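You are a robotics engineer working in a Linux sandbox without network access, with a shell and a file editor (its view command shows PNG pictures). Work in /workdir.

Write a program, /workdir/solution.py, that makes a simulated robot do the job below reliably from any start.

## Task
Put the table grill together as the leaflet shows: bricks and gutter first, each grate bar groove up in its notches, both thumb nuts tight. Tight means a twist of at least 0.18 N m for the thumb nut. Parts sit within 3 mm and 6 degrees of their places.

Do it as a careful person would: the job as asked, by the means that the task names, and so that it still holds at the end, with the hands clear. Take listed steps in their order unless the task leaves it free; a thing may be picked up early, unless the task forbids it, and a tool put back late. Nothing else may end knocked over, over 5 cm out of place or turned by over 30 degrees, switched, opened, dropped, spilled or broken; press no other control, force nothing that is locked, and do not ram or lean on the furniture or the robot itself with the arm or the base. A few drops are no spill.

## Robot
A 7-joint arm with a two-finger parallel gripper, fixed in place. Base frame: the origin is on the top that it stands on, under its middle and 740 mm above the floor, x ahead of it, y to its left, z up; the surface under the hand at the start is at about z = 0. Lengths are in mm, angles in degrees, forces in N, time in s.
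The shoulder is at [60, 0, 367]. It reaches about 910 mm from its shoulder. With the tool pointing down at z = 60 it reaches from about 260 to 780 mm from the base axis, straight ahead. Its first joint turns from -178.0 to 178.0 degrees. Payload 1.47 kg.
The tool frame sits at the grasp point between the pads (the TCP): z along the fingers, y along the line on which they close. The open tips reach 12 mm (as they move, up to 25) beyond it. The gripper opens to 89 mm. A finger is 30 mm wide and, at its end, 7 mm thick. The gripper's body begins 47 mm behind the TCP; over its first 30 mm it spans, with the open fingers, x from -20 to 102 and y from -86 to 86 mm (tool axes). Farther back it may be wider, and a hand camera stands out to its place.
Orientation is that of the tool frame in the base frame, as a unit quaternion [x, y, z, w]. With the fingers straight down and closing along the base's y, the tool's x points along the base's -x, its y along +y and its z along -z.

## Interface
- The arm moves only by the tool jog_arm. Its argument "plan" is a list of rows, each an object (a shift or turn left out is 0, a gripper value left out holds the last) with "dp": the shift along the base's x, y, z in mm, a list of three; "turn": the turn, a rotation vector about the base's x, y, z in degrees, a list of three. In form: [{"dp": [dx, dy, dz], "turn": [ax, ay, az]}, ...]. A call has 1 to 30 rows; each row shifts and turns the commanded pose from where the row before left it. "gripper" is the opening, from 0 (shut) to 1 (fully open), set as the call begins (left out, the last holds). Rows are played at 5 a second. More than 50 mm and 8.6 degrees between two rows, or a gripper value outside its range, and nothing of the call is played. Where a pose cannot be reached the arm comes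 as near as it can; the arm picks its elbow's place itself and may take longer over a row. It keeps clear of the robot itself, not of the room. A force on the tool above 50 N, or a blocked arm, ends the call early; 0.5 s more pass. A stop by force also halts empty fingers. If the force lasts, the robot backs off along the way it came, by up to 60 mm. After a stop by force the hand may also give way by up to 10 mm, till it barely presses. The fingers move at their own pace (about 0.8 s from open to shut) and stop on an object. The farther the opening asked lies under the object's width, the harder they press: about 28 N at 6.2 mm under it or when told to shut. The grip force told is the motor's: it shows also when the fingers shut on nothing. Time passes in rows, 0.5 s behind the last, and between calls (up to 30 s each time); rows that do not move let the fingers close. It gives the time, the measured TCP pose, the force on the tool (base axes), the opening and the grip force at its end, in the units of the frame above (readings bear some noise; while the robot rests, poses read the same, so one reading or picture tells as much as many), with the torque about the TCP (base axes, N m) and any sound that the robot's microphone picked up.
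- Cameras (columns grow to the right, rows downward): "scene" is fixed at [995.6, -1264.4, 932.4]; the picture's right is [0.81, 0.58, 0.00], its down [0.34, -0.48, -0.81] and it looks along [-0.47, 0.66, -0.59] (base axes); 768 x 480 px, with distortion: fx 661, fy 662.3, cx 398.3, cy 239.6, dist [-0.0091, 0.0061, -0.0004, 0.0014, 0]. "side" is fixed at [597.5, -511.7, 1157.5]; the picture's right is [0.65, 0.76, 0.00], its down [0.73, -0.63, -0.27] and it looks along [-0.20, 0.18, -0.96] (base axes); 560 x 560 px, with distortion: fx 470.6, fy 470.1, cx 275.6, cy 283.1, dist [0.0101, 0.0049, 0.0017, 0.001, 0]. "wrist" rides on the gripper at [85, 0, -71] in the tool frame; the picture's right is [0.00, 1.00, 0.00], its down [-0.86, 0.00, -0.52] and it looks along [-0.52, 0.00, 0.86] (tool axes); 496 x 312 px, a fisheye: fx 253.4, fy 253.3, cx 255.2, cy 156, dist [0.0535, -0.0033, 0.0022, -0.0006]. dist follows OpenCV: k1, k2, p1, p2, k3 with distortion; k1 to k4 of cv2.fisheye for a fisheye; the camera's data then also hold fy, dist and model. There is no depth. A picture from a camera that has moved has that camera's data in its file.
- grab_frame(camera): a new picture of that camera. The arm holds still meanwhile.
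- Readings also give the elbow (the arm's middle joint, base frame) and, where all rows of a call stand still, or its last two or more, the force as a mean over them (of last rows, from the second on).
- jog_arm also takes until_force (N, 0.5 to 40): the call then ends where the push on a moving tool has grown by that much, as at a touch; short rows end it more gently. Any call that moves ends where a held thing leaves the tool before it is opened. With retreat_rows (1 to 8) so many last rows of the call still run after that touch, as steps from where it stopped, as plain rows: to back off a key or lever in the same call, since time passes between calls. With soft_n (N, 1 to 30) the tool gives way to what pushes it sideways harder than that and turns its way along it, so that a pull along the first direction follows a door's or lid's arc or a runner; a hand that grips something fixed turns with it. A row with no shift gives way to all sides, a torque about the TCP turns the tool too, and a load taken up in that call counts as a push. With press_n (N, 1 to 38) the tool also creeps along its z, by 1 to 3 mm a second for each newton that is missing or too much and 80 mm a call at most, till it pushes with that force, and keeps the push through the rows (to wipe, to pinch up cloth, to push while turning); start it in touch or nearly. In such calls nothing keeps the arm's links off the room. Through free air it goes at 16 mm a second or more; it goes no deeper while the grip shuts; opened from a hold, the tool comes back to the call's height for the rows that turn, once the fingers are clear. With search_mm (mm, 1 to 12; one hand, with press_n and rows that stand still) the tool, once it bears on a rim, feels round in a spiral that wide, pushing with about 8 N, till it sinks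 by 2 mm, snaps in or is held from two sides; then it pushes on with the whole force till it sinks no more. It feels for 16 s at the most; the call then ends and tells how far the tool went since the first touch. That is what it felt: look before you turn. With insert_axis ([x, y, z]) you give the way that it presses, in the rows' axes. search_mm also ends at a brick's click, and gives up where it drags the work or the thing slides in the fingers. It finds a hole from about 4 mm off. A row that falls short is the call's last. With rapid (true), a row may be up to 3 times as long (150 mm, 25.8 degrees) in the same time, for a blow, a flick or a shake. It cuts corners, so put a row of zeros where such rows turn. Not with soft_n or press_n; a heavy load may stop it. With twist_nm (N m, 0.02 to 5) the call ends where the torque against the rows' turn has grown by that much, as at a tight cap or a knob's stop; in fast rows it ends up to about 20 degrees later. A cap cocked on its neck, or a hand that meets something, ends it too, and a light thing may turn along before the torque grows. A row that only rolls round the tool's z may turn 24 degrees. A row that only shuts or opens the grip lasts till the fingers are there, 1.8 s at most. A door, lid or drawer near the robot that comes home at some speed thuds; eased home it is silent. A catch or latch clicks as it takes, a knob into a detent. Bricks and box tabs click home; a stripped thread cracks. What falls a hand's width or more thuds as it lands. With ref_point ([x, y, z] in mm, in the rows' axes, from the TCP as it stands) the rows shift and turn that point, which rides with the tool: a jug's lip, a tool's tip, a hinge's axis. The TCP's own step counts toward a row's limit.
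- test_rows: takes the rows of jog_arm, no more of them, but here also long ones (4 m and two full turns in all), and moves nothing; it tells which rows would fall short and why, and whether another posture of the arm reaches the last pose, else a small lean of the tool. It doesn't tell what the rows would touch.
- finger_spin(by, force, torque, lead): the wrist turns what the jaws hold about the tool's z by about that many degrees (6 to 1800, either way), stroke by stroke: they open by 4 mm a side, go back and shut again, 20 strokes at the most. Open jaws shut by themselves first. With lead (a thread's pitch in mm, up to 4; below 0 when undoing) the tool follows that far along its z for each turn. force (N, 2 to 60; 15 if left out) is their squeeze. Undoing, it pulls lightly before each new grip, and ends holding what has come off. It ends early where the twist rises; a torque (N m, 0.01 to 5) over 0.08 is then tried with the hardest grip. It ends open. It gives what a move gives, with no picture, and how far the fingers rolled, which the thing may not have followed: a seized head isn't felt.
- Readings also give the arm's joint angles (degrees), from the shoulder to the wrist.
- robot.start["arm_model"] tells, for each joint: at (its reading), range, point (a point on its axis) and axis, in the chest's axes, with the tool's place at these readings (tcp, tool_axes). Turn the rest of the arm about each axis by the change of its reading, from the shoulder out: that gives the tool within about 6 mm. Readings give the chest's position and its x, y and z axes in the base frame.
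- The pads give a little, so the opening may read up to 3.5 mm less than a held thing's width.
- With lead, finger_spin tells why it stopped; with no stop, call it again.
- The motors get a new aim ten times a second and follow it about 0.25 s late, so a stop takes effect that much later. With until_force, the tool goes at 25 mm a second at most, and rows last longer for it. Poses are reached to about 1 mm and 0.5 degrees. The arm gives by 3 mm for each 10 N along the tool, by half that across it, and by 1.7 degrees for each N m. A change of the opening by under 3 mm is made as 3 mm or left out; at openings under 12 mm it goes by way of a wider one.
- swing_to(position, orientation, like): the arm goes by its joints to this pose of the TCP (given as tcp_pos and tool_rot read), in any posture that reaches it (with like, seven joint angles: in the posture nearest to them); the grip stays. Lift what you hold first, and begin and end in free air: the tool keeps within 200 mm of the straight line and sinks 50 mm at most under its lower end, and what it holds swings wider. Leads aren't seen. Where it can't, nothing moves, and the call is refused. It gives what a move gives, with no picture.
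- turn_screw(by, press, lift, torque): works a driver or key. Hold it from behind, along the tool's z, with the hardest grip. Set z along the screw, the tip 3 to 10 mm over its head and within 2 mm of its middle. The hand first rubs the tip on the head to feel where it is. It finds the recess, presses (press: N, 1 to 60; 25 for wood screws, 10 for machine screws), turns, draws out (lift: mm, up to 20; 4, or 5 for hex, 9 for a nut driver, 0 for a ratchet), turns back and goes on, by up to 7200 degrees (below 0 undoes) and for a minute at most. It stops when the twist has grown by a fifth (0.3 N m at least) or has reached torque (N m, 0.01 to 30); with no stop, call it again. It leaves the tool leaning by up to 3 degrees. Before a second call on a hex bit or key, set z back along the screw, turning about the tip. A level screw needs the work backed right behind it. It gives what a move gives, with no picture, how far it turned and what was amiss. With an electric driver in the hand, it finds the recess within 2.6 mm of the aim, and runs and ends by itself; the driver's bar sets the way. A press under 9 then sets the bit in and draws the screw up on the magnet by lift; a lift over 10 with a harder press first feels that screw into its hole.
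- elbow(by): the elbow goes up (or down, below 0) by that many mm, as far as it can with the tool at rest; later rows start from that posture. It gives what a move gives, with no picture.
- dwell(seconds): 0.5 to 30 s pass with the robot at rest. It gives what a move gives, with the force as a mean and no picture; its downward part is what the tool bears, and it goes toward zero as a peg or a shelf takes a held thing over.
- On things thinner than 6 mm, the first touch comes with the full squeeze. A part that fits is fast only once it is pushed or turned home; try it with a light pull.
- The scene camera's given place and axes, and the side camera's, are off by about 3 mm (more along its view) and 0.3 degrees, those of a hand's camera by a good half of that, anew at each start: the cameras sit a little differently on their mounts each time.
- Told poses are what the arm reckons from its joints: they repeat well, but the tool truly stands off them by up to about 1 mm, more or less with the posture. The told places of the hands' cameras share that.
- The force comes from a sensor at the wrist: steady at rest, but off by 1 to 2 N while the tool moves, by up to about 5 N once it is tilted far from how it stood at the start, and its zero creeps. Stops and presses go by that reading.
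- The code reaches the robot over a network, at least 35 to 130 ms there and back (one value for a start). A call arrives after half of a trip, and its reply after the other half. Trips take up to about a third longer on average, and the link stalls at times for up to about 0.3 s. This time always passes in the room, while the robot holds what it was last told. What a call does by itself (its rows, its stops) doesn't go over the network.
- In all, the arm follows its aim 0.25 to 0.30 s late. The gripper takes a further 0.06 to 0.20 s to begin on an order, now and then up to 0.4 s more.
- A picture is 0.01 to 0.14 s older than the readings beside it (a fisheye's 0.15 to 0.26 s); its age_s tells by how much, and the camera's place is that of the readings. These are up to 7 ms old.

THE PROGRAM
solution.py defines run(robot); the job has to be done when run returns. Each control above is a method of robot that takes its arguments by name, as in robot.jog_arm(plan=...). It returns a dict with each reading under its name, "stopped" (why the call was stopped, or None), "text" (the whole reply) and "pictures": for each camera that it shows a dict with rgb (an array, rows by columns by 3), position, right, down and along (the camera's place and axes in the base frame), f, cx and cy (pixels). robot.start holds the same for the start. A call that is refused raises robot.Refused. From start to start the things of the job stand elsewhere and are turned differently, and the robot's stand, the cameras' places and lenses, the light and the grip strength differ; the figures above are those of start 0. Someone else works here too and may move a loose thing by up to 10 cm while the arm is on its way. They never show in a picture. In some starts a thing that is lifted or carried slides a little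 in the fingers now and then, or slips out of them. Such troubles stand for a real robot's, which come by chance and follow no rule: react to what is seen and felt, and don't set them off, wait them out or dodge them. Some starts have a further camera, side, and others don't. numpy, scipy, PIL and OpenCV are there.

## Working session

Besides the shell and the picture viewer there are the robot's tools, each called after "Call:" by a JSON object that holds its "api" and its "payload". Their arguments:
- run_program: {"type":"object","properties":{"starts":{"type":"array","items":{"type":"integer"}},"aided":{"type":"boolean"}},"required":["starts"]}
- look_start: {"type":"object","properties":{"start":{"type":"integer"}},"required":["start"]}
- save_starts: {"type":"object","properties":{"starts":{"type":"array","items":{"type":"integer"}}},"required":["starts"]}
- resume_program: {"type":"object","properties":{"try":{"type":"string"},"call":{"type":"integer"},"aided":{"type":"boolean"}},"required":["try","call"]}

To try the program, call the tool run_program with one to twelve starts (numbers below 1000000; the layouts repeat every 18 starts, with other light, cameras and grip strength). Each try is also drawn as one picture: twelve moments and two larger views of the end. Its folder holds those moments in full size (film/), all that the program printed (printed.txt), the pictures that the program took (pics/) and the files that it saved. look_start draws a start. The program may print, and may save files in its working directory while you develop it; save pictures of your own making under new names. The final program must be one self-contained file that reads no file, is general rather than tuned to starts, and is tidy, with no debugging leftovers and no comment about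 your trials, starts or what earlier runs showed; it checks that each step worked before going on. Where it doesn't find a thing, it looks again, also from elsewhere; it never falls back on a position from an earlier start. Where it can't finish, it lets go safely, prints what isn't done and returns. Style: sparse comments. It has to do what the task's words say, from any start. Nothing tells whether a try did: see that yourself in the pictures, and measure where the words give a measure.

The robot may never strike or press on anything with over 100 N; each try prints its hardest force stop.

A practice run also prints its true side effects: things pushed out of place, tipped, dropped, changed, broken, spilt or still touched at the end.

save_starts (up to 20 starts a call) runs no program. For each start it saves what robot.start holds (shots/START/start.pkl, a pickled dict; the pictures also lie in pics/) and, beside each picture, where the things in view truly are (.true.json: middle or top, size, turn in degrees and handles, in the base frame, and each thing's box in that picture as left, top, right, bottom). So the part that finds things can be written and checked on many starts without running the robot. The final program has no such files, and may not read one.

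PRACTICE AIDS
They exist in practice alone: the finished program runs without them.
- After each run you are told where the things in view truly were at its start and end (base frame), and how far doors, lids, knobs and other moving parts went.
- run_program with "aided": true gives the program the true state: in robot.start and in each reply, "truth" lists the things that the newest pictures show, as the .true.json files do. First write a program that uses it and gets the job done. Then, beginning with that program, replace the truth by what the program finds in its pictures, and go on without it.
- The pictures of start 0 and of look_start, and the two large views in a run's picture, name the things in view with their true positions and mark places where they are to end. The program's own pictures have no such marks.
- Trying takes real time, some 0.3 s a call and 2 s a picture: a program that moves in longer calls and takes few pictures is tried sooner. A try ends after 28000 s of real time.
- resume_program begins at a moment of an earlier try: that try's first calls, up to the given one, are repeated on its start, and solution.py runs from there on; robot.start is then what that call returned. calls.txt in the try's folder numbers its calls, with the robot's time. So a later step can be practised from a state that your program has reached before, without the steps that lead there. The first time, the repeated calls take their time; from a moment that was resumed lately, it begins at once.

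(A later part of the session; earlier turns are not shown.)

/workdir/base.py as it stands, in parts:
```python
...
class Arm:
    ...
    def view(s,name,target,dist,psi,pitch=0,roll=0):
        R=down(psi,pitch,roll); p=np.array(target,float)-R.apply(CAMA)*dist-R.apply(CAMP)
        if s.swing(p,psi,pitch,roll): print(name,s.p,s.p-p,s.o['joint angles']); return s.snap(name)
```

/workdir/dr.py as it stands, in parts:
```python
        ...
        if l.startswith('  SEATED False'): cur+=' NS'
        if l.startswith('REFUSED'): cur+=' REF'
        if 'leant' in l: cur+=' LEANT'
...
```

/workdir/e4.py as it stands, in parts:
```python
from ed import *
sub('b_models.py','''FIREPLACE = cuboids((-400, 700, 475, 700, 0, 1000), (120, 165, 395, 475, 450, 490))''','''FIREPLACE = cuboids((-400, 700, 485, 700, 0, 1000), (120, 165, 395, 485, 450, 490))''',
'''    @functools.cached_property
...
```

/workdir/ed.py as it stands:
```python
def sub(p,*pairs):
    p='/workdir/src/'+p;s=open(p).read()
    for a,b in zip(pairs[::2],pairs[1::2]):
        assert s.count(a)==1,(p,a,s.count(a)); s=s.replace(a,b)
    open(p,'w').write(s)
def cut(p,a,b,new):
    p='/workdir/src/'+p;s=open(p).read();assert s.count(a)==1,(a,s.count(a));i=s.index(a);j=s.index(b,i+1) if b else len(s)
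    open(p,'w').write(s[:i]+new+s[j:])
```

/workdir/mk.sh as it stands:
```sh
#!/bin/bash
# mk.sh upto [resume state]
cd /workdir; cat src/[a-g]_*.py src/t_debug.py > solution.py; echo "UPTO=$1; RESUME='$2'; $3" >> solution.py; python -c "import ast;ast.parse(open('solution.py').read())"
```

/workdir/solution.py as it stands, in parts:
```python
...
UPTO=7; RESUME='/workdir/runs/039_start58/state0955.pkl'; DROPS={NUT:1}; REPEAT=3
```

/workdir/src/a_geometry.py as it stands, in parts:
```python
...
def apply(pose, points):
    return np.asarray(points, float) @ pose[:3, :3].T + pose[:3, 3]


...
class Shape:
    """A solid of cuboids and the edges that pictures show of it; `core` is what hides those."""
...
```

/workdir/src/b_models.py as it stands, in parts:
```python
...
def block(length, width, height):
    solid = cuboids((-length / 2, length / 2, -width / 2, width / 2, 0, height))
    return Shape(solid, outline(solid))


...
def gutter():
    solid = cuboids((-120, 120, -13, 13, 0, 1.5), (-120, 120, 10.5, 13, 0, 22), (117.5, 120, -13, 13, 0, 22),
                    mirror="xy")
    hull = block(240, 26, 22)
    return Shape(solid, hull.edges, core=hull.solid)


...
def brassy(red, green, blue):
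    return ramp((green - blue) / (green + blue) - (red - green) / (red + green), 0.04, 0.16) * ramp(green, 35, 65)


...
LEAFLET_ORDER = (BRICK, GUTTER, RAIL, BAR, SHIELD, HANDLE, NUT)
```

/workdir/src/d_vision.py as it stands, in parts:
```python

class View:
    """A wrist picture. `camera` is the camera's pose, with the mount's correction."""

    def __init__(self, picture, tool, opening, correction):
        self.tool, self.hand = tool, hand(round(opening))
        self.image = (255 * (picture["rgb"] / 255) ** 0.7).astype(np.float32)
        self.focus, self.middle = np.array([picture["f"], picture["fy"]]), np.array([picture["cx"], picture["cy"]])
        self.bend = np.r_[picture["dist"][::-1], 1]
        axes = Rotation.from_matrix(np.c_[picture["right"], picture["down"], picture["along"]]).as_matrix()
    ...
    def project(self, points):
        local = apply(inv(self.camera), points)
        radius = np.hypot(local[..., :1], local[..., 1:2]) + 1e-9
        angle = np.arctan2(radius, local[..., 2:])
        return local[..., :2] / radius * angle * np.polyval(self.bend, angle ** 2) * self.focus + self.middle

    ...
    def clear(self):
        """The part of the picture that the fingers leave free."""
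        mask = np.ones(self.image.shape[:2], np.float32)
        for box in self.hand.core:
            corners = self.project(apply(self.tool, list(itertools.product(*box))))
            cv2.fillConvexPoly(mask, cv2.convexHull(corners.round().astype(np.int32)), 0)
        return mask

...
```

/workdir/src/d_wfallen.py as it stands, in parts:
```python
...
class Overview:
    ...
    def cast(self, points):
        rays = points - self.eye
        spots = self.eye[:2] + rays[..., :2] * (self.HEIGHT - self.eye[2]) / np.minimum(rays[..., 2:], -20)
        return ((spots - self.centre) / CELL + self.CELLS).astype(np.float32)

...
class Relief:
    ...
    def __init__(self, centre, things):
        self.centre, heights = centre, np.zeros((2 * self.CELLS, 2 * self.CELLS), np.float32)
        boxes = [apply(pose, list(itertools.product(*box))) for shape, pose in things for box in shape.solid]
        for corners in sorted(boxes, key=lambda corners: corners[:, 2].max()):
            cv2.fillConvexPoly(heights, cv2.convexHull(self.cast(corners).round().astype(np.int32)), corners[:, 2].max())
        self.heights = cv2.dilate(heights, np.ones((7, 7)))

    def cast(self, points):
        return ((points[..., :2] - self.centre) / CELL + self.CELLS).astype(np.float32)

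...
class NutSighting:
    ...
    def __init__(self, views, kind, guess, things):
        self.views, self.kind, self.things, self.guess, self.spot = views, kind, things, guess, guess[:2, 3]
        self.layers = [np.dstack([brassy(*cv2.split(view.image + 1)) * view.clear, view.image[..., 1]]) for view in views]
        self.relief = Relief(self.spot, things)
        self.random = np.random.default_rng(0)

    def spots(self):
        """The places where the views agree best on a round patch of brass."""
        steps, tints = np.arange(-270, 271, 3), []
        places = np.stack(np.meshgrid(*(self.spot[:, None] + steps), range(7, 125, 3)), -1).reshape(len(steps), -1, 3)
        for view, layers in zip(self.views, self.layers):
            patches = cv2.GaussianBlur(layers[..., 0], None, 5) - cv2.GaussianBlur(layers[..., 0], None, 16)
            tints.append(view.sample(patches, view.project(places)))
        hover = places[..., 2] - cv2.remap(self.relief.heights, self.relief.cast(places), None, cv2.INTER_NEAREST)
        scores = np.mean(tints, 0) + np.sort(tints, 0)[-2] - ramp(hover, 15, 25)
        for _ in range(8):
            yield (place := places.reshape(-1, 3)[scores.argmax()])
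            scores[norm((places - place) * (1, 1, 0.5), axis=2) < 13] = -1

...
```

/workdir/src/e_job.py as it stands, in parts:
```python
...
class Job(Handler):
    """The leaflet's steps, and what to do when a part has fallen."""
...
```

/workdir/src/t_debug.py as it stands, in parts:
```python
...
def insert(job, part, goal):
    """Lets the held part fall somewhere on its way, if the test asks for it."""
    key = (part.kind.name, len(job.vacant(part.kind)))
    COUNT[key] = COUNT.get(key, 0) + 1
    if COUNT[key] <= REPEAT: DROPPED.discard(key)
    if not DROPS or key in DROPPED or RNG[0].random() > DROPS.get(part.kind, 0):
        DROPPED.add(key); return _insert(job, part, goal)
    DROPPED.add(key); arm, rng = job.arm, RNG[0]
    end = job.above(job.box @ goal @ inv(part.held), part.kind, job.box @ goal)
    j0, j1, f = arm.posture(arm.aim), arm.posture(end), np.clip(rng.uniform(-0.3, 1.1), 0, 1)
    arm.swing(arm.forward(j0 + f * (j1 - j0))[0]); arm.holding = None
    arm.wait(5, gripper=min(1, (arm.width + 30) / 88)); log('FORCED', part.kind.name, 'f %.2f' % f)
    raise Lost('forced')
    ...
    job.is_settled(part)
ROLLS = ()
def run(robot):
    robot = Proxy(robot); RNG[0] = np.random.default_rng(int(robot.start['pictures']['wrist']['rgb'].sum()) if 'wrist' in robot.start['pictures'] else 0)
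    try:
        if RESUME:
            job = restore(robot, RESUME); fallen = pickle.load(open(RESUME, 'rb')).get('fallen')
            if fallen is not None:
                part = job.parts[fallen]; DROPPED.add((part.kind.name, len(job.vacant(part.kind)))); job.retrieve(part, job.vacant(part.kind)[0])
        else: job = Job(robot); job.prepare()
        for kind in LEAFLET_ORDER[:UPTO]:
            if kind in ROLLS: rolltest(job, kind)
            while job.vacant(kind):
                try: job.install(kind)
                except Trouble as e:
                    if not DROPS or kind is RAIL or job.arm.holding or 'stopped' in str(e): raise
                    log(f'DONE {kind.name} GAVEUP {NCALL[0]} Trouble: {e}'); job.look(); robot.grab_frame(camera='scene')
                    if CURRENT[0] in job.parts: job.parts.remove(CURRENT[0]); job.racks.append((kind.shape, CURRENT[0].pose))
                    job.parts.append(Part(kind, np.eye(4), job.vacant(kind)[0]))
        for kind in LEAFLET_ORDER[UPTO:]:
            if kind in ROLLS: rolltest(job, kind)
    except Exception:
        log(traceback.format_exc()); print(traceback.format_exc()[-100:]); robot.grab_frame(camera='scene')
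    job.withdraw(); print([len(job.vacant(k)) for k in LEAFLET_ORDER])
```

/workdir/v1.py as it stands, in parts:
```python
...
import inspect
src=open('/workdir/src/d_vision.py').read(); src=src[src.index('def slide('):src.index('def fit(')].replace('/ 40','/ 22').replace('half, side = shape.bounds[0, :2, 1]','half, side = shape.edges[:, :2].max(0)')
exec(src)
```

View /workdir/runs/040_start58/film.png

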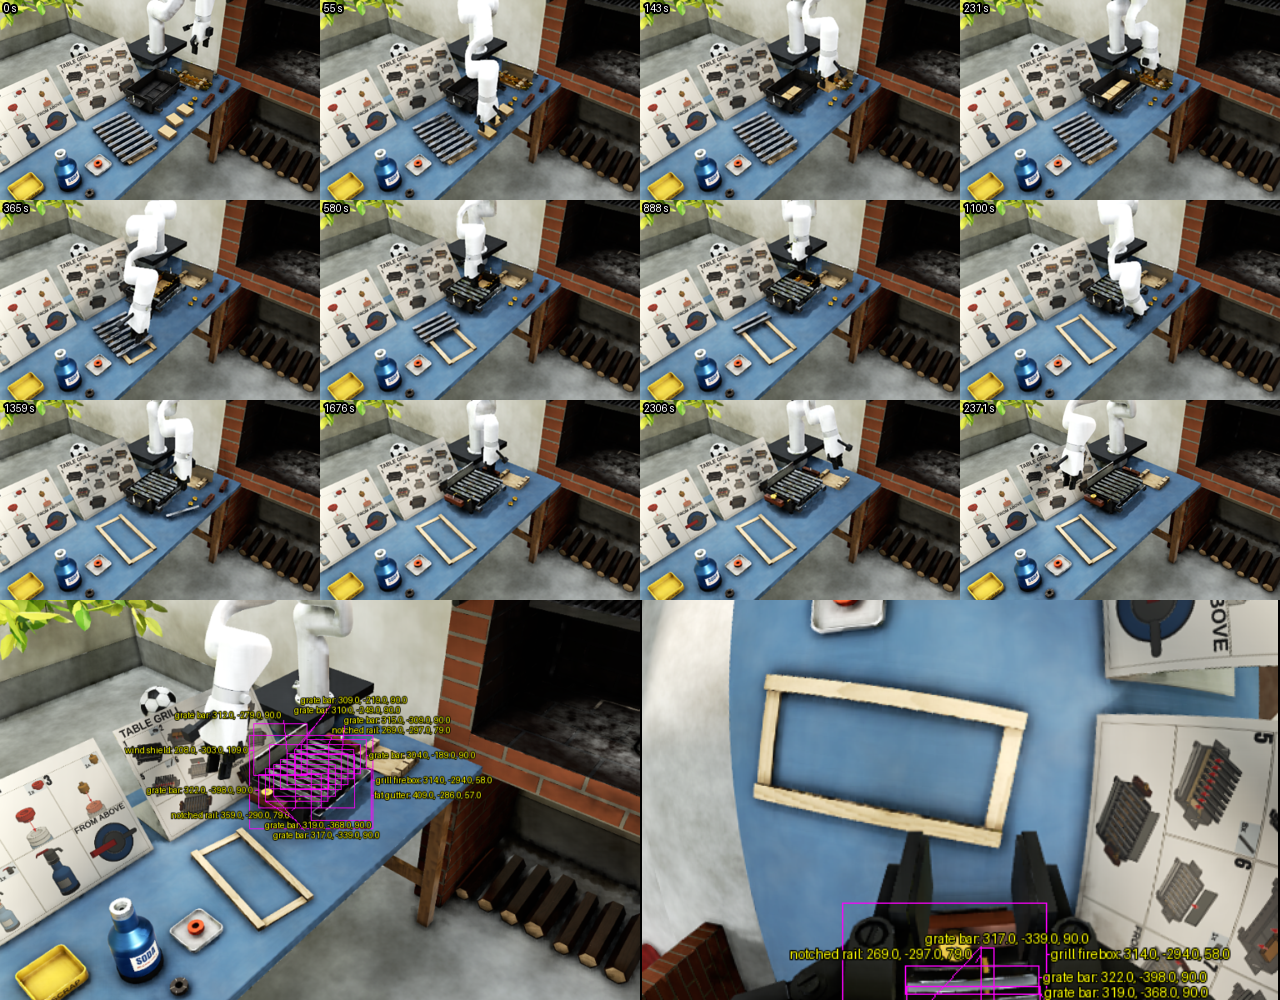

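```bash
cd /workdir && grep -n "#117[5-9]\|#118[0-4]\|#120[4-9]\|#121[0-3]" runs/040_start58/log.txt | cut -c1-230
python - <<'EOF'
from ed import *
sub('d_wfallen.py','''        self.layers = [np.dstack([brassy(*cv2.split(view.image + 1)) * view.clear, view.image[..., 1]]) for view in views]
''','''        self.layers = [np.dstack([self.brass(view), view.image[..., 1]]) for view in views]
''','''    def spots(self):''','''    def brass(self, view):
        """Where the picture shows brass, other than a nut that is known."""
        tint = brassy(*cv2.split(view.image + 1)) * view.clear
        for shape, pose in self.things:
            if shape is self.kind.shape:
                cv2.fillConvexPoly(tint, hull(view.project(apply(pose, shape.corners))), 0)
        return tint

    def spots(self):''',"cv2.convexHull(self.cast(corners).round().astype(np.int32))","hull(self.cast(corners))")
sub('d_vision.py','''            corners = self.project(apply(self.tool, list(itertools.product(*box))))
            cv2.fillConvexPoly(mask, cv2.convexHull(corners.round().astype(np.int32)), 0)
''','''            cv2.fillConvexPoly(mask, hull(self.project(apply(self.tool, list(itertools.product(*box))))), 0)
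''','''class View:''','''def hull(pixels):
    return cv2.convexHull(pixels.round().astype(np.int32))


class View:''')
sub('b_models.py','''    hull = block(240, 26, 22)
    return Shape(solid, hull.edges, core=hull.solid)''','''    filled = block(240, 26, 22)
    return Shape(solid, filled.edges, core=filled.solid)''')
EOF
```

```text
391:    #1175 t=1999.7 jog_arm 3 {'gripper': 0.46734234234234234} p=[346.6, -459.4, 204.1] w=41.3/0.2 F=[-0.4, -0.4, -0.1] M=[0.06, -0.04, -0.01] 
392:    #1176 t=2005.5 swing_to 0 {} p=[371.7, -397.6, 194.4] w=41.3/0.1 F=[1.0, -1.4, 0.7] M=[0.26, 0.05, -0.19] J=[-37  16  -2 127 -67  47 115] 
393:    #1177 t=2008.1 jog_arm 10 {'until_force': 8} p=[381.1, -378.7, 151.0] w=41.3/0.0 F=[0.9, -1.3, 0.9] M=[0.27, 0.04, -0.17] 
394:    #1178 t=2009.1 jog_arm 2 {} p=[381.0, -378.6, 150.8] w=41.3/0.1 F=[0.9, -1.3, 0.9] M=[0.27, 0.04, -0.18] 
397:    #1180 t=2010.0 jog_arm 1 {'until_force': 5} p=[380.4, -377.9, 150.5] w=41.3/0.0 F=[1.1, -1.5, 0.6] M=[0.27, 0.08, -0.2] 
398:    #1181 t=2012.6 jog_arm 10 {'until_force': 5} p=[371.3, -397.0, 130.0] w=41.3/0.2 F=[0.9, -1.1, 0.6] M=[0.23, 0.06, -0.17] 
399:    #1182 t=2014.2 jog_arm 3 {'gripper': 0.0} p=[371.3, -397.0, 130.1] w=25.5/27.9 F=[0.8, -1.1, 1.0] M=[0.21, 0.06, -0.17] 
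400:    #1183 t=2016.0 jog_arm 8 {'until_force': 9} p=[371.3, -397.4, 164.9] w=0.0/16.4 F=[1.1, -1.3, 0.8] M=[0.27, 0.06, -0.19] stopped in row 7: the held thing left the tool; the commanded pose is 
401:    #1184 t=2017.6 jog_arm 3 {'gripper': 0.13513513513513514} p=[371.2, -397.3, 164.6] w=11.9/0.0 F=[1.0, -1.2, 0.6] M=[0.25, 0.07, -0.18] 
447:    #1204 t=2048.7 jog_arm 3 {'gripper': 0.46734234234234234} p=[372.6, -353.5, 204.1] w=42.0/0.1 F=[0.1, -0.2, 0.3] M=[0.06, 0.01, -0.04] 
448:    #1205 t=2050.3 swing_to 0 {} p=[368.1, -415.3, 194.1] w=42.0/0.1 F=[-0.4, -0.7, 0.3] M=[0.07, -0.06, -0.01] J=[-56  29  -1  99   9  68  86] 
449:    #1206 t=2052.5 jog_arm 8 {'until_force': 8} p=[369.1, -424.6, 159.8] w=42.0/0.1 F=[-0.2, -0.5, 0.3] M=[0.04, -0.02, 0.0] 
450:    #1207 t=2053.5 jog_arm 2 {} p=[369.1, -424.3, 159.5] w=42.0/0.0 F=[-0.2, -0.6, 0.3] M=[0.06, -0.02, 0.0] 
453:    #1209 t=2054.4 jog_arm 1 {'until_force': 5} p=[369.1, -424.4, 159.5] w=42.0/0.1 F=[-0.3, -0.6, 0.4] M=[0.05, -0.03, 0.0] 
454:    #1210 t=2057.2 jog_arm 11 {'until_force': 5} p=[368.8, -416.0, 131.3] w=42.0/0.1 F=[-0.4, -0.8, 0.5] M=[0.07, -0.05, -0.02] 
455:    #1211 t=2059.0 jog_arm 3 {'gripper': 0.0} p=[368.6, -415.9, 131.1] w=24.8/28.2 F=[-0.4, -0.7, 0.7] M=[0.05, -0.04, -0.01] 
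456:    #1212 t=2061.2 jog_arm 8 {'until_force': 9} p=[369.0, -415.7, 171.3] w=24.8/27.7 F=[-0.3, -0.7, -0.4] M=[0.07, -0.04, -0.01] 
457:    #1213 t=2062.8 jog_arm 5 {'until_force': 9} p=[369.1, -415.2, 194.0] w=24.8/27.5 F=[-0.3, -0.5, -0.1] M=[0.03, -0.03, 0.0] 
```

```bash
cd /workdir && python - <<'EOF'
from ed import *
sub('t_debug.py','''        for kind in LEAFLET_ORDER[:UPTO]:
''','''        for kind in LEAFLET_ORDER[:UPTO]:
            if kind in SKIP: continue
''','ROLLS = ()\n','ROLLS = (); SKIP = (); FMAX = 1.1; NOSPIN = False\n_tighten = Job.tighten\nJob.tighten = lambda job: setattr(job.arm, "holding", None) if NOSPIN else _tighten(job)\n','rng.uniform(-0.3, 1.1)','rng.uniform(-0.3, FMAX)')
EOF
./mk.sh 7 '' 'DROPS={NUT:1}; REPEAT=3; SKIP=LEAFLET_ORDER[:5]; FMAX=0.15; NOSPIN=True'
```

```text
(no output)
```

Call:
{"api": "run_program", "payload": {"starts": [0,1,2,3,4,5], "aided": true}}

```text
start 0: the program ran to its end; ended at 1052 s after 701 calls; force stops 0; side effects: none; picture: runs/041_start0/film.png
truly, at the start (base frame, mm): grill firebox middle [273.0, -298.0, 58.0], turned 85.0 degrees; firebrick middle [457.0, -461.0, 11.0], turned -177.0 degrees; firebrick middle [488.0, -374.0, 11.0], turned 174.0 degrees; firebrick middle [483.0, -288.0, 11.0], turned -179.0 degrees; fat gutter middle [235.0, 107.0, 11.0], turned -177.0 degrees; notched rail middle [314.0, -58.0, 20.0], turned 176.0 degrees; notched rail middle [317.0, -13.0, 20.0], turned 176.0 degrees; wind shield middle [320.0, 32.0, 50.0], turned 176.0 degrees; grate bar middle [483.0, -606.0, 18.0], turned -175.0 degrees; grate bar middle [447.0, -610.0, 18.0], turned -175.0 degrees; grate bar middle [412.0, -613.0, 18.0], turned -175.0 degrees; grate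 bar middle [376.0, -616.0, 18.0], turned -175.0 degrees; grate bar middle [340.0, -620.0, 18.0], turned -175.0 degrees; grate bar middle [304.0, -623.0, 18.0], turned -175.0 degrees; grate bar middle [268.0, -626.0, 18.0], turned -175.0 degrees; grate bar middle [232.0, -630.0, 18.0], turned -175.0 degrees
truly, at the end (base frame, mm): grill firebox middle [271.0, -297.0, 58.0], turned 85.0 degrees; firebrick middle [457.0, -461.0, 11.0], turned -177.0 degrees; firebrick middle [488.0, -374.0, 11.0], turned 174.0 degrees; firebrick middle [482.0, -297.0, 11.0], turned 173.0 degrees; fat gutter middle [235.0, 107.0, 11.0], turned -177.0 degrees; notched rail middle [316.0, -59.0, 20.0], turned 176.0 degrees; notched rail middle [317.0, -14.0, 20.0], turned 176.0 degrees; wind shield middle [321.0, 32.0, 50.0], turned 176.0 degrees; grate bar middle [483.0, -606.0, 18.0], turned -175.0 degrees; grate bar middle [447.0, -610.0, 18.0], turned -175.0 degrees; grate bar middle [412.0, -613.0, 18.0], turned -175.0 degrees; grate bar middle [376.0, -616.0, 18.0], turned -175.0 degrees; grate bar middle [340.0, -620.0, 18.0], turned -175.0 degrees; grate bar middle [304.0, -623.0, 18.0], turned -175.0 degrees; grate bar middle [268.0, -626.0, 18.0], turned -175.0 degrees; grate bar middle [232.0, -630.0, 18.0], turned -175.0 degrees
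[3, 1, 2, 8, 1, 0, 0]

start 1: the program ran to its end; ended at 1887 s after 1049 calls; force stops 0; side effects: tg nut1 was dropped, not set down; tg nut2 was dropped, not set down; picture: runs/041_start1/film.png
truly, at the start (base frame, mm): grill firebox middle [288.0, -323.0, 58.0], turned 92.0 degrees; firebrick middle [485.0, -478.0, 11.0], turned -180.0 degrees; firebrick middle [466.0, -401.0, 11.0], turned -178.0 degrees; firebrick middle [488.0, -284.0, 11.0], turned -178.0 degrees; fat gutter middle [292.0, 111.0, 11.0], turned 177.0 degrees; notched rail middle [269.0, -69.0, 20.0], turned 168.0 degrees; notched rail middle [278.0, -25.0, 20.0], turned 168.0 degrees; wind shield middle [288.0, 20.0, 50.0], turned 168.0 degrees; grate bar middle [421.0, -635.0, 18.0], turned -177.0 degrees; grate bar middle [385.0, -637.0, 18.0], turned -177.0 degrees; grate bar middle [350.0, -639.0, 18.0], turned -177.0 degrees; grate bar middle [314.0, -641.0, 18.0], turned -177.0 degrees; grate bar middle [278.0, -643.0, 18.0], turned -177.0 degrees; grate bar middle [242.0, -645.0, 18.0], turned -177.0 degrees; grate bar middle [206.0, -646.0, 18.0], turned -177.0 degrees; grate bar middle [170.0, -648.0, 18.0], turned -177.0 degrees
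truly, at the end (base frame, mm): grill firebox middle [288.0, -323.0, 58.0], turned 92.0 degrees; firebrick middle [485.0, -478.0, 11.0], turned -180.0 degrees; firebrick middle [466.0, -401.0, 11.0], turned -178.0 degrees; firebrick middle [488.0, -289.0, 11.0], turned -171.0 degrees; fat gutter middle [292.0, 111.0, 11.0], turned 177.0 degrees; notched rail middle [269.0, -69.0, 20.0], turned 168.0 degrees; notched rail middle [278.0, -25.0, 20.0], turned 168.0 degrees; wind shield middle [288.0, 20.0, 50.0], turned 168.0 degrees; grate bar middle [421.0, -635.0, 18.0], turned -177.0 degrees; grate bar middle [385.0, -637.0, 18.0], turned -177.0 degrees; grate bar middle [350.0, -639.0, 18.0], turned -177.0 degrees; grate bar middle [314.0, -641.0, 18.0], turned -177.0 degrees; grate bar middle [278.0, -643.0, 18.0], turned -177.0 degrees; grate bar middle [242.0, -645.0, 18.0], turned -177.0 degrees; grate bar middle [206.0, -646.0, 18.0], turned -177.0 degrees; grate bar middle [170.0, -648.0, 18.0], turned -177.0 degrees
[3, 1, 2, 8, 1, 0, 0]

start 2: the program ran to its end; ended at 1364 s after 885 calls; force stops 0; side effects: tg nut1 was dropped, not set down; tg nut2 was dropped, not set down; picture: runs/041_start2/film.png
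truly, at the start (base frame, mm): grill firebox middle [256.0, -311.0, 58.0], turned 85.0 degrees; firebrick middle [479.0, -464.0, 11.0], turned -171.0 degrees; firebrick middle [471.0, -371.0, 11.0], turned 169.0 degrees; firebrick middle [463.0, -285.0, 11.0], turned 168.0 degrees; fat gutter middle [268.0, 108.0, 11.0], turned -174.0 degrees; notched rail middle [302.0, -72.0, 20.0], turned -174.0 degrees; notched rail middle [297.0, -27.0, 20.0], turned -174.0 degrees; wind shield middle [292.0, 18.0, 50.0], turned -174.0 degrees; grate bar middle [476.0, -646.0, 18.0], turned 176.0 degrees; grate bar middle [440.0, -644.0, 18.0], turned 176.0 degrees; grate bar middle [405.0, -641.0, 18.0], turned 176.0 degrees; grate bar middle [369.0, -639.0, 18.0], turned 176.0 degrees; grate bar middle [333.0, -636.0, 18.0], turned 176.0 degrees; grate bar middle [297.0, -634.0, 18.0], turned 176.0 degrees; grate bar middle [261.0, -631.0, 18.0], turned 176.0 degrees; grate bar middle [225.0, -629.0, 18.0], turned 176.0 degrees
truly, at the end (base frame, mm): grill firebox middle [256.0, -310.0, 58.0], turned 85.0 degrees; firebrick middle [479.0, -464.0, 11.0], turned -171.0 degrees; firebrick middle [471.0, -371.0, 11.0], turned 169.0 degrees; firebrick middle [463.0, -285.0, 11.0], turned 168.0 degrees; fat gutter middle [268.0, 108.0, 11.0], turned -174.0 degrees; notched rail middle [298.0, -63.0, 20.0], turned -176.0 degrees; notched rail middle [295.0, -18.0, 20.0], turned -176.0 degrees; wind shield middle [292.0, 28.0, 50.0], turned -176.0 degrees; grate bar middle [476.0, -646.0, 18.0], turned 176.0 degrees; grate bar middle [440.0, -644.0, 18.0], turned 176.0 degrees; grate bar middle [405.0, -641.0, 18.0], turned 176.0 degrees; grate bar middle [369.0, -639.0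, 18.0], turned 176.0 degrees; grate bar middle [333.0, -636.0, 18.0], turned 176.0 degrees; grate bar middle [297.0, -634.0, 18.0], turned 176.0 degrees; grate bar middle [261.0, -631.0, 18.0], turned 176.0 degrees; grate bar middle [225.0, -629.0, 18.0], turned 176.0 degrees
[3, 1, 2, 8, 1, 0, 0]

start 3: the program ran to its end; ended at 686 s after 443 calls; force stops 0; side effects: none; picture: runs/041_start3/film.png
truly, at the start (base frame, mm): grill firebox middle [243.0, -357.0, 58.0], turned 86.0 degrees; firebrick middle [451.0, -509.0, 11.0], turned -177.0 degrees; firebrick middle [482.0, -419.0, 11.0], turned 179.0 degrees; firebrick middle [435.0, -347.0, 11.0], turned 180.0 degrees; fat gutter middle [255.0, 56.0, 11.0], turned -178.0 degrees; notched rail middle [287.0, -111.0, 20.0], turned 179.0 degrees; notched rail middle [288.0, -66.0, 20.0], turned 179.0 degrees; wind shield middle [289.0, -20.0, 50.0], turned 179.0 degrees; grate bar middle [422.0, -676.0, 18.0], turned -178.0 degrees; grate bar middle [386.0, -677.0, 18.0], turned -178.0 degrees; grate bar middle [350.0, -678.0, 18.0], turned -178.0 degrees; grate bar middle [314.0, -680.0, 18.0], turned -178.0 degrees; grate bar middle [278.0, -681.0, 18.0], turned -178.0 degrees; grate bar middle [242.0, -682.0, 18.0], turned -178.0 degrees; grate bar middle [206.0, -683.0, 18.0], turned -178.0 degrees; grate bar middle [170.0, -685.0, 18.0], turned -178.0 degrees
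truly, at the end (base frame, mm): grill firebox middle [243.0, -357.0, 58.0], turned 86.0 degrees; firebrick middle [451.0, -509.0, 11.0], turned -177.0 degrees; firebrick middle [482.0, -419.0, 11.0], turned 179.0 degrees; firebrick middle [435.0, -348.0, 11.0], turned -180.0 degrees; fat gutter middle [255.0, 56.0, 11.0], turned -178.0 degrees; notched rail middle [287.0, -111.0, 20.0], turned 179.0 degrees; notched rail middle [288.0, -66.0, 20.0], turned 179.0 degrees; wind shield middle [289.0, -20.0, 50.0], turned 179.0 degrees; grate bar middle [422.0, -676.0, 18.0], turned -178.0 degrees; grate bar middle [386.0, -677.0, 18.0], turned -178.0 degrees; grate bar middle [350.0, -678.0, 18.0], turned -178.0 degrees; grate bar middle [314.0, -680.0, 18.0], turned -178.0 degrees; grate bar middle [278.0, -681.0, 18.0], turned -178.0 degrees; grate bar middle [242.0, -682.0, 18.0], turned -178.0 degrees; grate bar middle [206.0, -683.0, 18.0], turned -178.0 degrees; grate bar middle [170.0, -685.0, 18.0], turned -178.0 degrees
[3, 1, 2, 8, 1, 0, 0]

start 4: the program ran to its end; ended at 1041 s after 617 calls; force stops 0; side effects: tg nut2 was dropped, not set down; tg nut1 was dropped, not set down; picture: runs/041_start4/film.png
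truly, at the start (base frame, mm): grill firebox middle [314.0, -294.0, 58.0], turned 95.0 degrees; firebrick middle [532.0, -466.0, 11.0], turned 178.0 degrees; firebrick middle [505.0, -376.0, 11.0], turned 168.0 degrees; firebrick middle [499.0, -281.0, 11.0], turned 175.0 degrees; fat gutter middle [338.0, 99.0, 11.0], turned -179.0 degrees; notched rail middle [362.0, -65.0, 20.0], turned -176.0 degrees; notched rail middle [359.0, -21.0, 20.0], turned -176.0 degrees; wind shield middle [356.0, 25.0, 50.0], turned -176.0 degrees; grate bar middle [520.0, -638.0, 18.0], turned 169.0 degrees; grate bar middle [485.0, -632.0, 18.0], turned 169.0 degrees; grate bar middle [449.0, -625.0, 18.0], turned 169.0 degrees; grate bar middle [414.0, -618.0, 18.0], turned 169.0 degrees; grate bar middle [379.0, -612.0, 18.0], turned 169.0 degrees; grate bar middle [343.0, -605.0, 18.0], turned 169.0 degrees; grate bar middle [308.0, -598.0, 18.0], turned 169.0 degrees; grate bar middle [272.0, -592.0, 18.0], turned 169.0 degrees
truly, at the end (base frame, mm): grill firebox middle [314.0, -294.0, 58.0], turned 95.0 degrees; firebrick middle [532.0, -466.0, 11.0], turned 178.0 degrees; firebrick middle [505.0, -376.0, 11.0], turned 168.0 degrees; firebrick middle [499.0, -281.0, 11.0], turned 175.0 degrees; fat gutter middle [338.0, 99.0, 11.0], turned -179.0 degrees; notched rail middle [362.0, -65.0, 20.0], turned -176.0 degrees; notched rail middle [359.0, -20.0, 20.0], turned -176.0 degrees; wind shield middle [356.0, 25.0, 50.0], turned -176.0 degrees; grate bar middle [520.0, -638.0, 18.0], turned 169.0 degrees; grate bar middle [485.0, -632.0, 18.0], turned 169.0 degrees; grate bar middle [449.0, -625.0, 18.0], turned 169.0 degrees; grate bar middle [414.0, -618.0, 18.0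], turned 169.0 degrees; grate bar middle [379.0, -612.0, 18.0], turned 169.0 degrees; grate bar middle [343.0, -605.0, 18.0], turned 169.0 degrees; grate bar middle [308.0, -598.0, 18.0], turned 169.0 degrees; grate bar middle [272.0, -592.0, 18.0], turned 169.0 degrees
[3, 1, 2, 8, 1, 0, 0]

start 5: the program ran to its end; ended at 1030 s after 602 calls; force stops 0; side effects: tg nut1 was dropped, not set down; tg nut2 was dropped, not set down; picture: runs/041_start5/film.png
truly, at the start (base frame, mm): grill firebox middle [310.0, -313.0, 58.0], turned 85.0 degrees; firebrick middle [537.0, -467.0, 11.0], turned 169.0 degrees; firebrick middle [492.0, -375.0, 11.0], turned -177.0 degrees; firebrick middle [536.0, -303.0, 11.0], turned 178.0 degrees; fat gutter middle [302.0, 105.0, 11.0], turned -173.0 degrees; notched rail middle [311.0, -62.0, 20.0], turned -174.0 degrees; notched rail middle [306.0, -17.0, 20.0], turned -174.0 degrees; wind shield middle [301.0, 28.0, 50.0], turned -174.0 degrees; grate bar middle [474.0, -645.0, 18.0], turned 176.0 degrees; grate bar middle [438.0, -643.0, 18.0], turned 176.0 degrees; grate bar middle [402.0, -640.0, 18.0], turned 176.0 degrees; grate bar middle [366.0, -638.0, 18.0], turned 176.0 degrees; grate bar middle [330.0, -636.0, 18.0], turned 176.0 degrees; grate bar middle [294.0, -633.0, 18.0], turned 176.0 degrees; grate bar middle [258.0, -631.0, 18.0], turned 176.0 degrees; grate bar middle [222.0, -629.0, 18.0], turned 176.0 degrees
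truly, at the end (base frame, mm): grill firebox middle [310.0, -313.0, 58.0], turned 85.0 degrees; firebrick middle [537.0, -467.0, 11.0], turned 169.0 degrees; firebrick middle [492.0, -375.0, 11.0], turned -177.0 degrees; firebrick middle [537.0, -304.0, 11.0], turned 179.0 degrees; fat gutter middle [302.0, 105.0, 11.0], turned -173.0 degrees; notched rail middle [311.0, -62.0, 20.0], turned -174.0 degrees; notched rail middle [306.0, -17.0, 20.0], turned -174.0 degrees; wind shield middle [301.0, 28.0, 50.0], turned -174.0 degrees; grate bar middle [474.0, -645.0, 18.0], turned 176.0 degrees; grate bar middle [438.0, -643.0, 18.0], turned 176.0 degrees; grate bar middle [402.0, -640.0, 18.0], turned 176.0 degrees; grate bar middle [366.0, -638.0, 18.0], turned 176.0 degrees; grate bar middle [330.0, -636.0, 18.0], turned 176.0 degrees; grate bar middle [294.0, -633.0, 18.0], turned 176.0 degrees; grate bar middle [258.0, -631.0, 18.0], turned 176.0 degrees; grate bar middle [222.0, -629.0, 18.0], turned 176.0 degrees
[3, 1, 2, 8, 1, 0, 0]
```

```bash
cd /workdir; sed -i "s/        if l.startswith('REFUSED')/        if l.startswith('  TRY') and 'nut' in cur: last=float(l.split(']')[0].split()[-1].strip('['))\n        if l.startswith('  LOWER True') and 'nut' in cur and abs(last)>0.5: cur+=f' z{last:.0f}'\n        if l.startswith('REFUSED')/" dr.py; sed -i 's/o\[:260\]/o[:520]/' dr.py; python dr.py 041
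```

```text
041_start0
  XX  <F0.13> 101:nut s S(517,-240,20,t166) S D s S s S s*3 S S t S s S S S S t S s*4 S S t s*8 <F0.00> 492:nut S <F0.00> 515:nut S S S S S S S S t S S t S S  it cannot be taken up
041_start1
  ok  <F0.02> 88:nut S(454,-242,8,t0) S 112:nut S S 136:nut S D S S <F0.14> 201:nut S S <F0.00> 234:nut S S D S S z6 T S(432,-160,8,t180) T z1 T S(501,-159,8,t0) S z-1 z-1 444:nut S LEANT t S(503,-158,8,t180) S t S S D S LEANT t S(471,-88,8,t180) S t S REF z2 T z1 T S(502,-158,8,t0) S T S(437,-340,8,t0) S z6
  ok  <F0.00> 708:nut S(511,-164,8,t180) S LEANT z-1 T z1 T S(502,-159,8,t0) S T S(437,-340,8,t0) S <F0.13> 838:nut S S <F0.00> 871:nut S S T S(468,-205,8,t180) S T T S(502,-158,8,t0) T S(438,-340,8,t0) S z5
041_start2
  ok  <F0.00> 85:nut S(507,-221,8,t0) <F0.00> 108:nut S <F0.02> 131:nut S z7
  ok  <F0.00> 174:nut S(424,-145,8,t0) <F0.00> 197:nut S S <F0.00> 230:nut S LEANT LEANT LEANT LEANT z-2 T REF LEANT LEANT LEANT LEANT LEANT LEANT LEANT LEANT LEANT z2 T S(500,-176,8,t0) S L! z-2 L! z-1 682:nut S s S S t s S s*3 S s S S z6 T S(390,-316,8,t0) S z7
041_start3
  ok  <F0.00> 88:nut S(407,-309,8,t180) S D S z2 T T S(474,-215,8,t0) S <F0.00> 207:nut s*3 S s*4 S s s <F0.00> 330:nut S S z6
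041_start4
  ok  <F0.00> 98:nut S(470,-202,8,t180) S REF z3 T z3 T S(451,-124,8,t0) S <F0.00> 193:nut S S <F0.00> 226:nut S z7
  ok  <F0.00> 269:nut S(482,-167,8,t0) S <F0.12> 302:nut S z3 T z2 T S(450,-126,8,t0) S <F0.12> 383:nut S S D S S D S S D S S REF z1 T z2 T S(451,-124,8,t0) z6
041_start5
  ok  <F0.00> 85:nut S(499,-260,8,t180) S T S(467,-257,8,t180) S T T S(471,-213,8,t0) 205:nut S S <F0.05> 238:nut S S <F0.00> 271:nut S S z6
  ok  <F0.00> 324:nut S(505,-231,8,t180) S T T S(470,-212,8,t0) S D S S <F0.04> 449:nut S S T T S(471,-212,8,t0) S T S(463,-302,8,t0) <F0.03> 569:nut S z6
failed, ok [1, 9]
```

```bash
cd /workdir && grep -h -B3 "leant" runs/041_start2/log.txt | cut -c1-330 | head -24; grep -h "leant" runs/041_start2/calls.txt runs/041_start2/printed.txt | head -3; grep -h "leant" runs/041_start1/log.txt | cut -c1-330
```

```text
  plan thumb nut grip 0 take psi -117 give psi -125
    #241 t=387.8 jog_arm 3 {'gripper': 0.46734234234234234} p=[377.7, -125.4, 224.0] w=42.1/0.1 F=[0.2, -0.1, -0.3] M=[0.02, 0.02, 0.0] 
    #242 t=391.3 swing_to 0 {} p=[418.0, -132.8, 183.6] w=42.1/0.0 F=[0.1, -0.4, -0.2] M=[0.01, 0.03, -0.05] J=[  1  22  -4 119 -30  78 130] 
    #243 t=397.5 jog_arm 28 {'until_force': 8} p=[435.4, -116.5, 51.1] w=42.1/0.0 F=[0.3, -0.2, 0.0] M=[0.0, 0.02, -0.04]  the forearm leant on something, up to 28 N=
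    #244 t=398.5 jog_arm 2 {} p=[435.3, -116.6, 51.0] w=42.1/0.0 F=[0.0, -0.4, -0.1] M=[0.01, 0.0, -0.04]  the forearm leant on something, up to 24 N=
  LOOK 245 aim error [ 1.48 -4.37  2.93  0.   -0.45 -0.41]
  refine thumb nut share 0.42 change [ 0.   -1.36  0.    0.    0.    0.07] at [ 407.84 -146.64   21.97] -125.78
    #246 t=399.5 jog_arm 1 {'until_force': 5} p=[436.1, -117.1, 50.8] w=42.1/0.1 F=[-0.1, -0.3, -0.2] M=[-0.01, 0.01, -0.02]  the forearm leant on something, up to 24 N=
    #247 t=402.3 jog_arm 11 {'until_force': 5} p=[419.0, -132.7, 33.1] w=42.1/0.1 F=[0.2, -0.3, -0.4] M=[-0.02, 0.06, -0.05]  the forearm leant on something, up to 23 N=
--
    #274 t=460.5 swing_to 0 {} p=[556.3, -62.1, 222.7] w=25.3/28.2 F=[0.1, -0.4, -0.6] M=[0.05, 0.01, 0.0] J=[-23   5  16 139  -3  16 -19] 
    #275 t=463.0 swing_to 0 {} p=[540.3, -102.7, 222.6] w=25.3/27.9 F=[0.5, -0.2, -0.7] M=[0.03, 0.04, -0.01] J=[  1   6  -4 151  31 -18 -23] 
    #276 t=464.8 swing_to 0 {} p=[475.5, -161.7, 181.8] w=25.3/27.5 F=[0.4, -0.2, -1.1] M=[0.0, -0.02, -0.01] J=[ -6  31   0 160  26 -70   6] 
    #277 t=467.2 jog_arm 4 {} p=[476.0, -165.3, 83.3] w=25.3/27.7 F=[0.0, -0.4, -0.8] M=[0.02, -0.01, 0.03] stopped in row 4: the arm was blocked (hand on something outside); the the wrist leant on something, up to 46 N= hardest press of base, trunk or arm so far=42 N stops so far=1
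    #278 t=469.3 jog_arm 14 {'until_force': 2} p=[476.2, -163.4, 71.9] w=25.3/27.8 F=[0.4, -0.7, -0.8] M=[0.05, 0.02, 0.05] stopped in row 8: the arm was blocked (hand on something outside); the the wrist leant on something, up to 56 N= hardest press of base, trunk or arm so far=54 N stops so far=2
    #279 t=471.0 jog_arm 30 {'until_force': 1.5} p=[476.4, -162.9, 71.9] w=25.3/27.7 F=[0.5, -0.4, -0.7] M=[0.03, 0.03, 0.0] stopped in row 6: the arm was blocked (hand on something outside); the the wrist leant on something, up to 57 N= hardest press of base, trunk or arm so far=56 N stops so far=3
  TRY uvz [-1.05 -0.69 44.62] rot [-0.06  0.01  0.08] F [-0.35 -0.53 -0.7 ] M [ 0.03 -0.03 -0.  ]
    #280 t=471.8 jog_arm 1 {} p=[476.5, -162.9, 74.9] w=25.3/28.0 F=[0.1, -0.4, -0.7] M=[0.03, -0.01, 0.03]  the wrist leant on something, up to 7 N= hardest press of base, trunk or arm so far=56 N stops so far=3
    #281 t=474.0 jog_arm 30 {'until_force': 1.5} p=[476.6, -163.0, 72.0] w=25.3/28.1 F=[0.3, -0.5, -0.5] M=[0.06, 0.03, 0.02] stopped in row 9: the arm was blocked (hand on something outside); the the wrist leant on something, up to 57 N= hardest press of base, trunk or arm so far=56 N stops so far=4
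  TRY uvz [-1.13 -0.9  44.72] rot [-0.06  0.01  0.08] F [-0.47 -0.34 -0.5 ] M [ 0.04 -0.06  0.02]
    #282 t=474.9 jog_arm 1 {} p=[476.4, -162.6, 74.9] w=25.3/28.4 F=[0.0, -0.5, -0.8] M=[0.04, -0.01, 0.04]  the wrist leant on something, up to 7 N= hardest press of base, trunk or arm so far=56 N stops so far=4
    #283 t=475.7 jog_arm 1 {'until_force': 3} p=[476.5, -162.3, 74.5] w=25.3/27.3 F=[0.2, -0.6, -0.9] M=[0.03, -0.03, 0.05]  hardest press of base, trunk or arm so far=56 N stops so far=4
    #284 t=478.7 jog_arm 30 {'until_force': 1.5} p=[477.4, -166.2, 83.6] w=25.3/28.1 F=[0.5, -0.5, -0.9] M=[0.02, 0.0, 0.02] stopped in row 9: the arm was blocked (hand on something outside); the the wrist leant on something, up to 59 N= hardest press of base, trunk or arm so far=58 N stops so far=5
  TRY uvz [-4.24 -2.   56.32] rot [-0.2  -0.17  0.21] F [-0.45 -0.54 -0.9 ] M [ 0.   -0.02  0.02]
    #457 t=823.7 jog_arm 29 {'until_force': 8} p=[518.8, -140.9, 63.2] w=41.6/0.0 F=[-0.1, 0.1, 0.0] M=[0.01, 0.0, 0.01] stopped in row 28: the arm was blocked (forearm on something outside); the forearm leant on something, up to 57 N= hardest press of base, trunk or arm so far=57 N stops so far=1
    #531 t=951.1 jog_arm 29 {'until_force': 8} p=[529.9, -136.0, 72.4] w=42.0/0.0 F=[0.5, 0.3, 0.1] M=[0.0, 0.05, -0.04] stopped in row 26: the arm was blocked (forearm on something outside); the forearm leant on something, up to 57 N= hardest press of base, trunk or arm so far=57 N stops so far=2
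    #735 t=1315.7 jog_arm 11 {'until_force': 5} p=[507.4, -147.5, 27.6] w=42.0/0.0 F=[0.5, 0.5, 0.5] M=[0.04, 0.06, -0.08]  the forearm leant on something, up to 6 N= hardest press of base, trunk or arm so far=57 N stops so far=2
```

```bash
cd /workdir && grep "^SIGHT\|^FELL\|^SHOVE\|^DRAWN\|^TRANS\|^FORCED\|THERE\|^SETTLED" runs/041_start0/log.txt | sed 's/thumb nut//; s/true None//' | cut -c1-110 | head -75
```

```text
  THERE handle True
  THERE handle False
  THERE handle True
  THERE  True
FORCED  f 0.13
FELL 101  from [ 475. -251.  155.]
SIGHT  False [105, 108, 111] [ 474.5 -250.6  163. ] h 26 tilt 0 y_z -0.00 
SIGHT  True [115, 118, 121] [ 517.  -240.1   19.5] h -121 tilt 166 y_z 0.00 
SIGHT  True [125, 128, 131] [409.2 -72.2  31.6] h 89 tilt 153 y_z 0.00 
SETTLED False False
SHOVE  [409.2  -68.58  63.12] [ 51.96 -30.  ]
SIGHT  False [150, 153, 156] [426.5 -82.2  31.6] h 89 tilt 153 y_z 0.00 
SIGHT  True [160, 163, 166] [293.2  -5.5  29.9] h -84 tilt 97 y_z -0.00 
SIGHT  False [170, 173, 176] [293.2  -5.5  29.9] h -84 tilt 97 y_z -0.00 
SIGHT  True [180, 183, 186] [275.8 -53.9  31.6] h -90 tilt 113 y_z -0.00 
SIGHT  False [190, 193, 196] [275.8 -53.9  31.6] h -90 tilt 113 y_z -0.00 
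SIGHT  False [200, 203, 206] [296.5 -82.2  31.6] h 89 tilt 153 y_z 0.00 
SIGHT  False [210, 213, 216] [ 361.5 -194.8   31.6] h 89 tilt 153 y_z 0.00 
SIGHT  True [220, 223, 226] [ 518.9 -242.1   14.7] h -87 tilt 156 y_z -0.00 
SIGHT  True [230, 233, 236] [ 518.2 -241.5   12.1] h -166 tilt 169 y_z 0.00 
SETTLED False False
TRANSFER False [ 499.1 -212.6   13. ] h -54 tilt 90 y_z -0.00
SIGHT  True [251, 254, 257] [ 510.7 -246.3   21.3] h -81 tilt 159 y_z -0.00 
SIGHT  False [261, 264, 267] [ 510.7 -246.3   21.3] h -81 tilt 159 y_z -0.00 
SIGHT  True [271, 274, 277] [ 510.1 -246.5   18.7] h -41 tilt 172 y_z 0.00 
SIGHT  True [281, 284, 287] [ 514.4 -254.8    8. ] h -39 tilt 180 y_z 0.00 
SETTLED False False
SIGHT  True [291, 294, 297] [ 510.7 -247.2   14.6] h -73 tilt 156 y_z -0.00 
SIGHT  True [301, 304, 307] [ 508.3 -248.1   20.2] h 7 tilt 170 y_z -0.00 
SETTLED False False
TRANSFER False [ 499.1 -212.6   13. ] h -54 tilt 90 y_z -0.00
SIGHT  True [322, 325, 328] [ 502.7 -260.3   18. ] h -43 tilt 168 y_z 0.00 
SIGHT  False [332, 335, 338] [ 502.7 -260.3   18. ] h -43 tilt 168 y_z 0.00 
SIGHT  False [342, 345, 348] [ 441.9 -135.7   20.5] h -83 tilt 170 y_z 0.18 
SIGHT  False [352, 355, 358] [ 376.9 -248.3   20.5] h -83 tilt 170 y_z 0.18 
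SIGHT  False [362, 365, 368] [ 441.9 -360.9   20.5] h -83 tilt 170 y_z 0.18 
SIGHT  True [372, 375, 378] [ 501.2 -259.6   16.9] h 8 tilt 165 y_z 0.00 
SIGHT  True [382, 385, 388] [444.7 -77.3  33. ] h 90 tilt 160 y_z -0.00 
SETTLED False False
TRANSFER False [ 499.1 -212.6   13. ] h -54 tilt 90 y_z -0.00
SIGHT  False [403, 406, 409] [444.7 -77.3  33. ] h 122 tilt 160 y_z -0.17 
SIGHT  False [413, 416, 419] [509.7  35.3  33. ] h 122 tilt 160 y_z -0.17 
SIGHT  False [423, 426, 429] [379.7  35.3  33. ] h 122 tilt 160 y_z -0.17 
SIGHT  False [433, 436, 439] [314.7 -77.3  33. ] h 122 tilt 160 y_z -0.17 
SIGHT  False [443, 446, 449] [ 379.7 -189.9   33. ] h 122 tilt 160 y_z -0.17 
SIGHT  False [453, 456, 459] [ 509.7 -189.9   33. ] h 122 tilt 160 y_z -0.17 
SIGHT  False [463, 466, 469] [184.7 -77.3  33. ] h 122 tilt 160 y_z -0.17 
SIGHT  False [473, 476, 479] [ 314.7 -302.5   33. ] h 122 tilt 160 y_z -0.17 
  THERE  True
FORCED  f 0.00
FELL 492  from [ 440. -169.  155.]
SIGHT  True [496, 499, 502] [ 440.4 -168.5    8. ] h -113 tilt 0 y_z 0.00 
SETTLED True False
  THERE  True
FORCED  f 0.00
FELL 515  from [ 439. -170.  155.]
SIGHT  True [519, 522, 525] [ 392.8 -185.8    8. ] h -20 tilt 0 y_z 0.00 
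SIGHT  True [529, 532, 535] [ 393.5 -186.9    8. ] h -7 tilt 0 y_z 0.00 
SETTLED False False
SIGHT  True [539, 542, 545] [ 393.7 -186.7    8. ] h -44 tilt 0 y_z 0.00 
SIGHT  True [549, 552, 555] [ 393.4 -187.5    8. ] h 23 tilt 0 y_z 0.00 
SETTLED False False
SIGHT  True [559, 562, 565] [ 394.6 -185.8    8. ] h -112 tilt 0 y_z 0.00 
SIGHT  True [569, 572, 575] [ 394.2 -185.2    8. ] h -98 tilt 0 y_z 0.00 
SETTLED False False
SIGHT  True [579, 582, 585] [ 392.1 -187.4    8. ] h 18 tilt 0 y_z 0.00 
SIGHT  True [589, 592, 595] [ 393.7 -186.7    8. ] h -90 tilt 0 y_z 0.00 
SETTLED False False
TRANSFER False [ 434.1 -199.     8. ] h 174 tilt 0 y_z 0.00
SIGHT  True [612, 615, 618] [ 394.7 -186.1    8. ] h -91 tilt 0 y_z 0.00 
SIGHT  True [622, 625, 628] [ 394.7 -186.3    8. ] h -86 tilt 0 y_z 0.00 
SETTLED False False
TRANSFER False [ 434.1 -199.     8. ] h 174 tilt 0 y_z 0.00
SIGHT  True [645, 648, 651] [ 395.5 -186.9    8. ] h -137 tilt 0 y_z 0.00 
SIGHT  True [655, 658, 661] [ 394.8 -187.     8. ] h -118 tilt 0 y_z 0.00 
```

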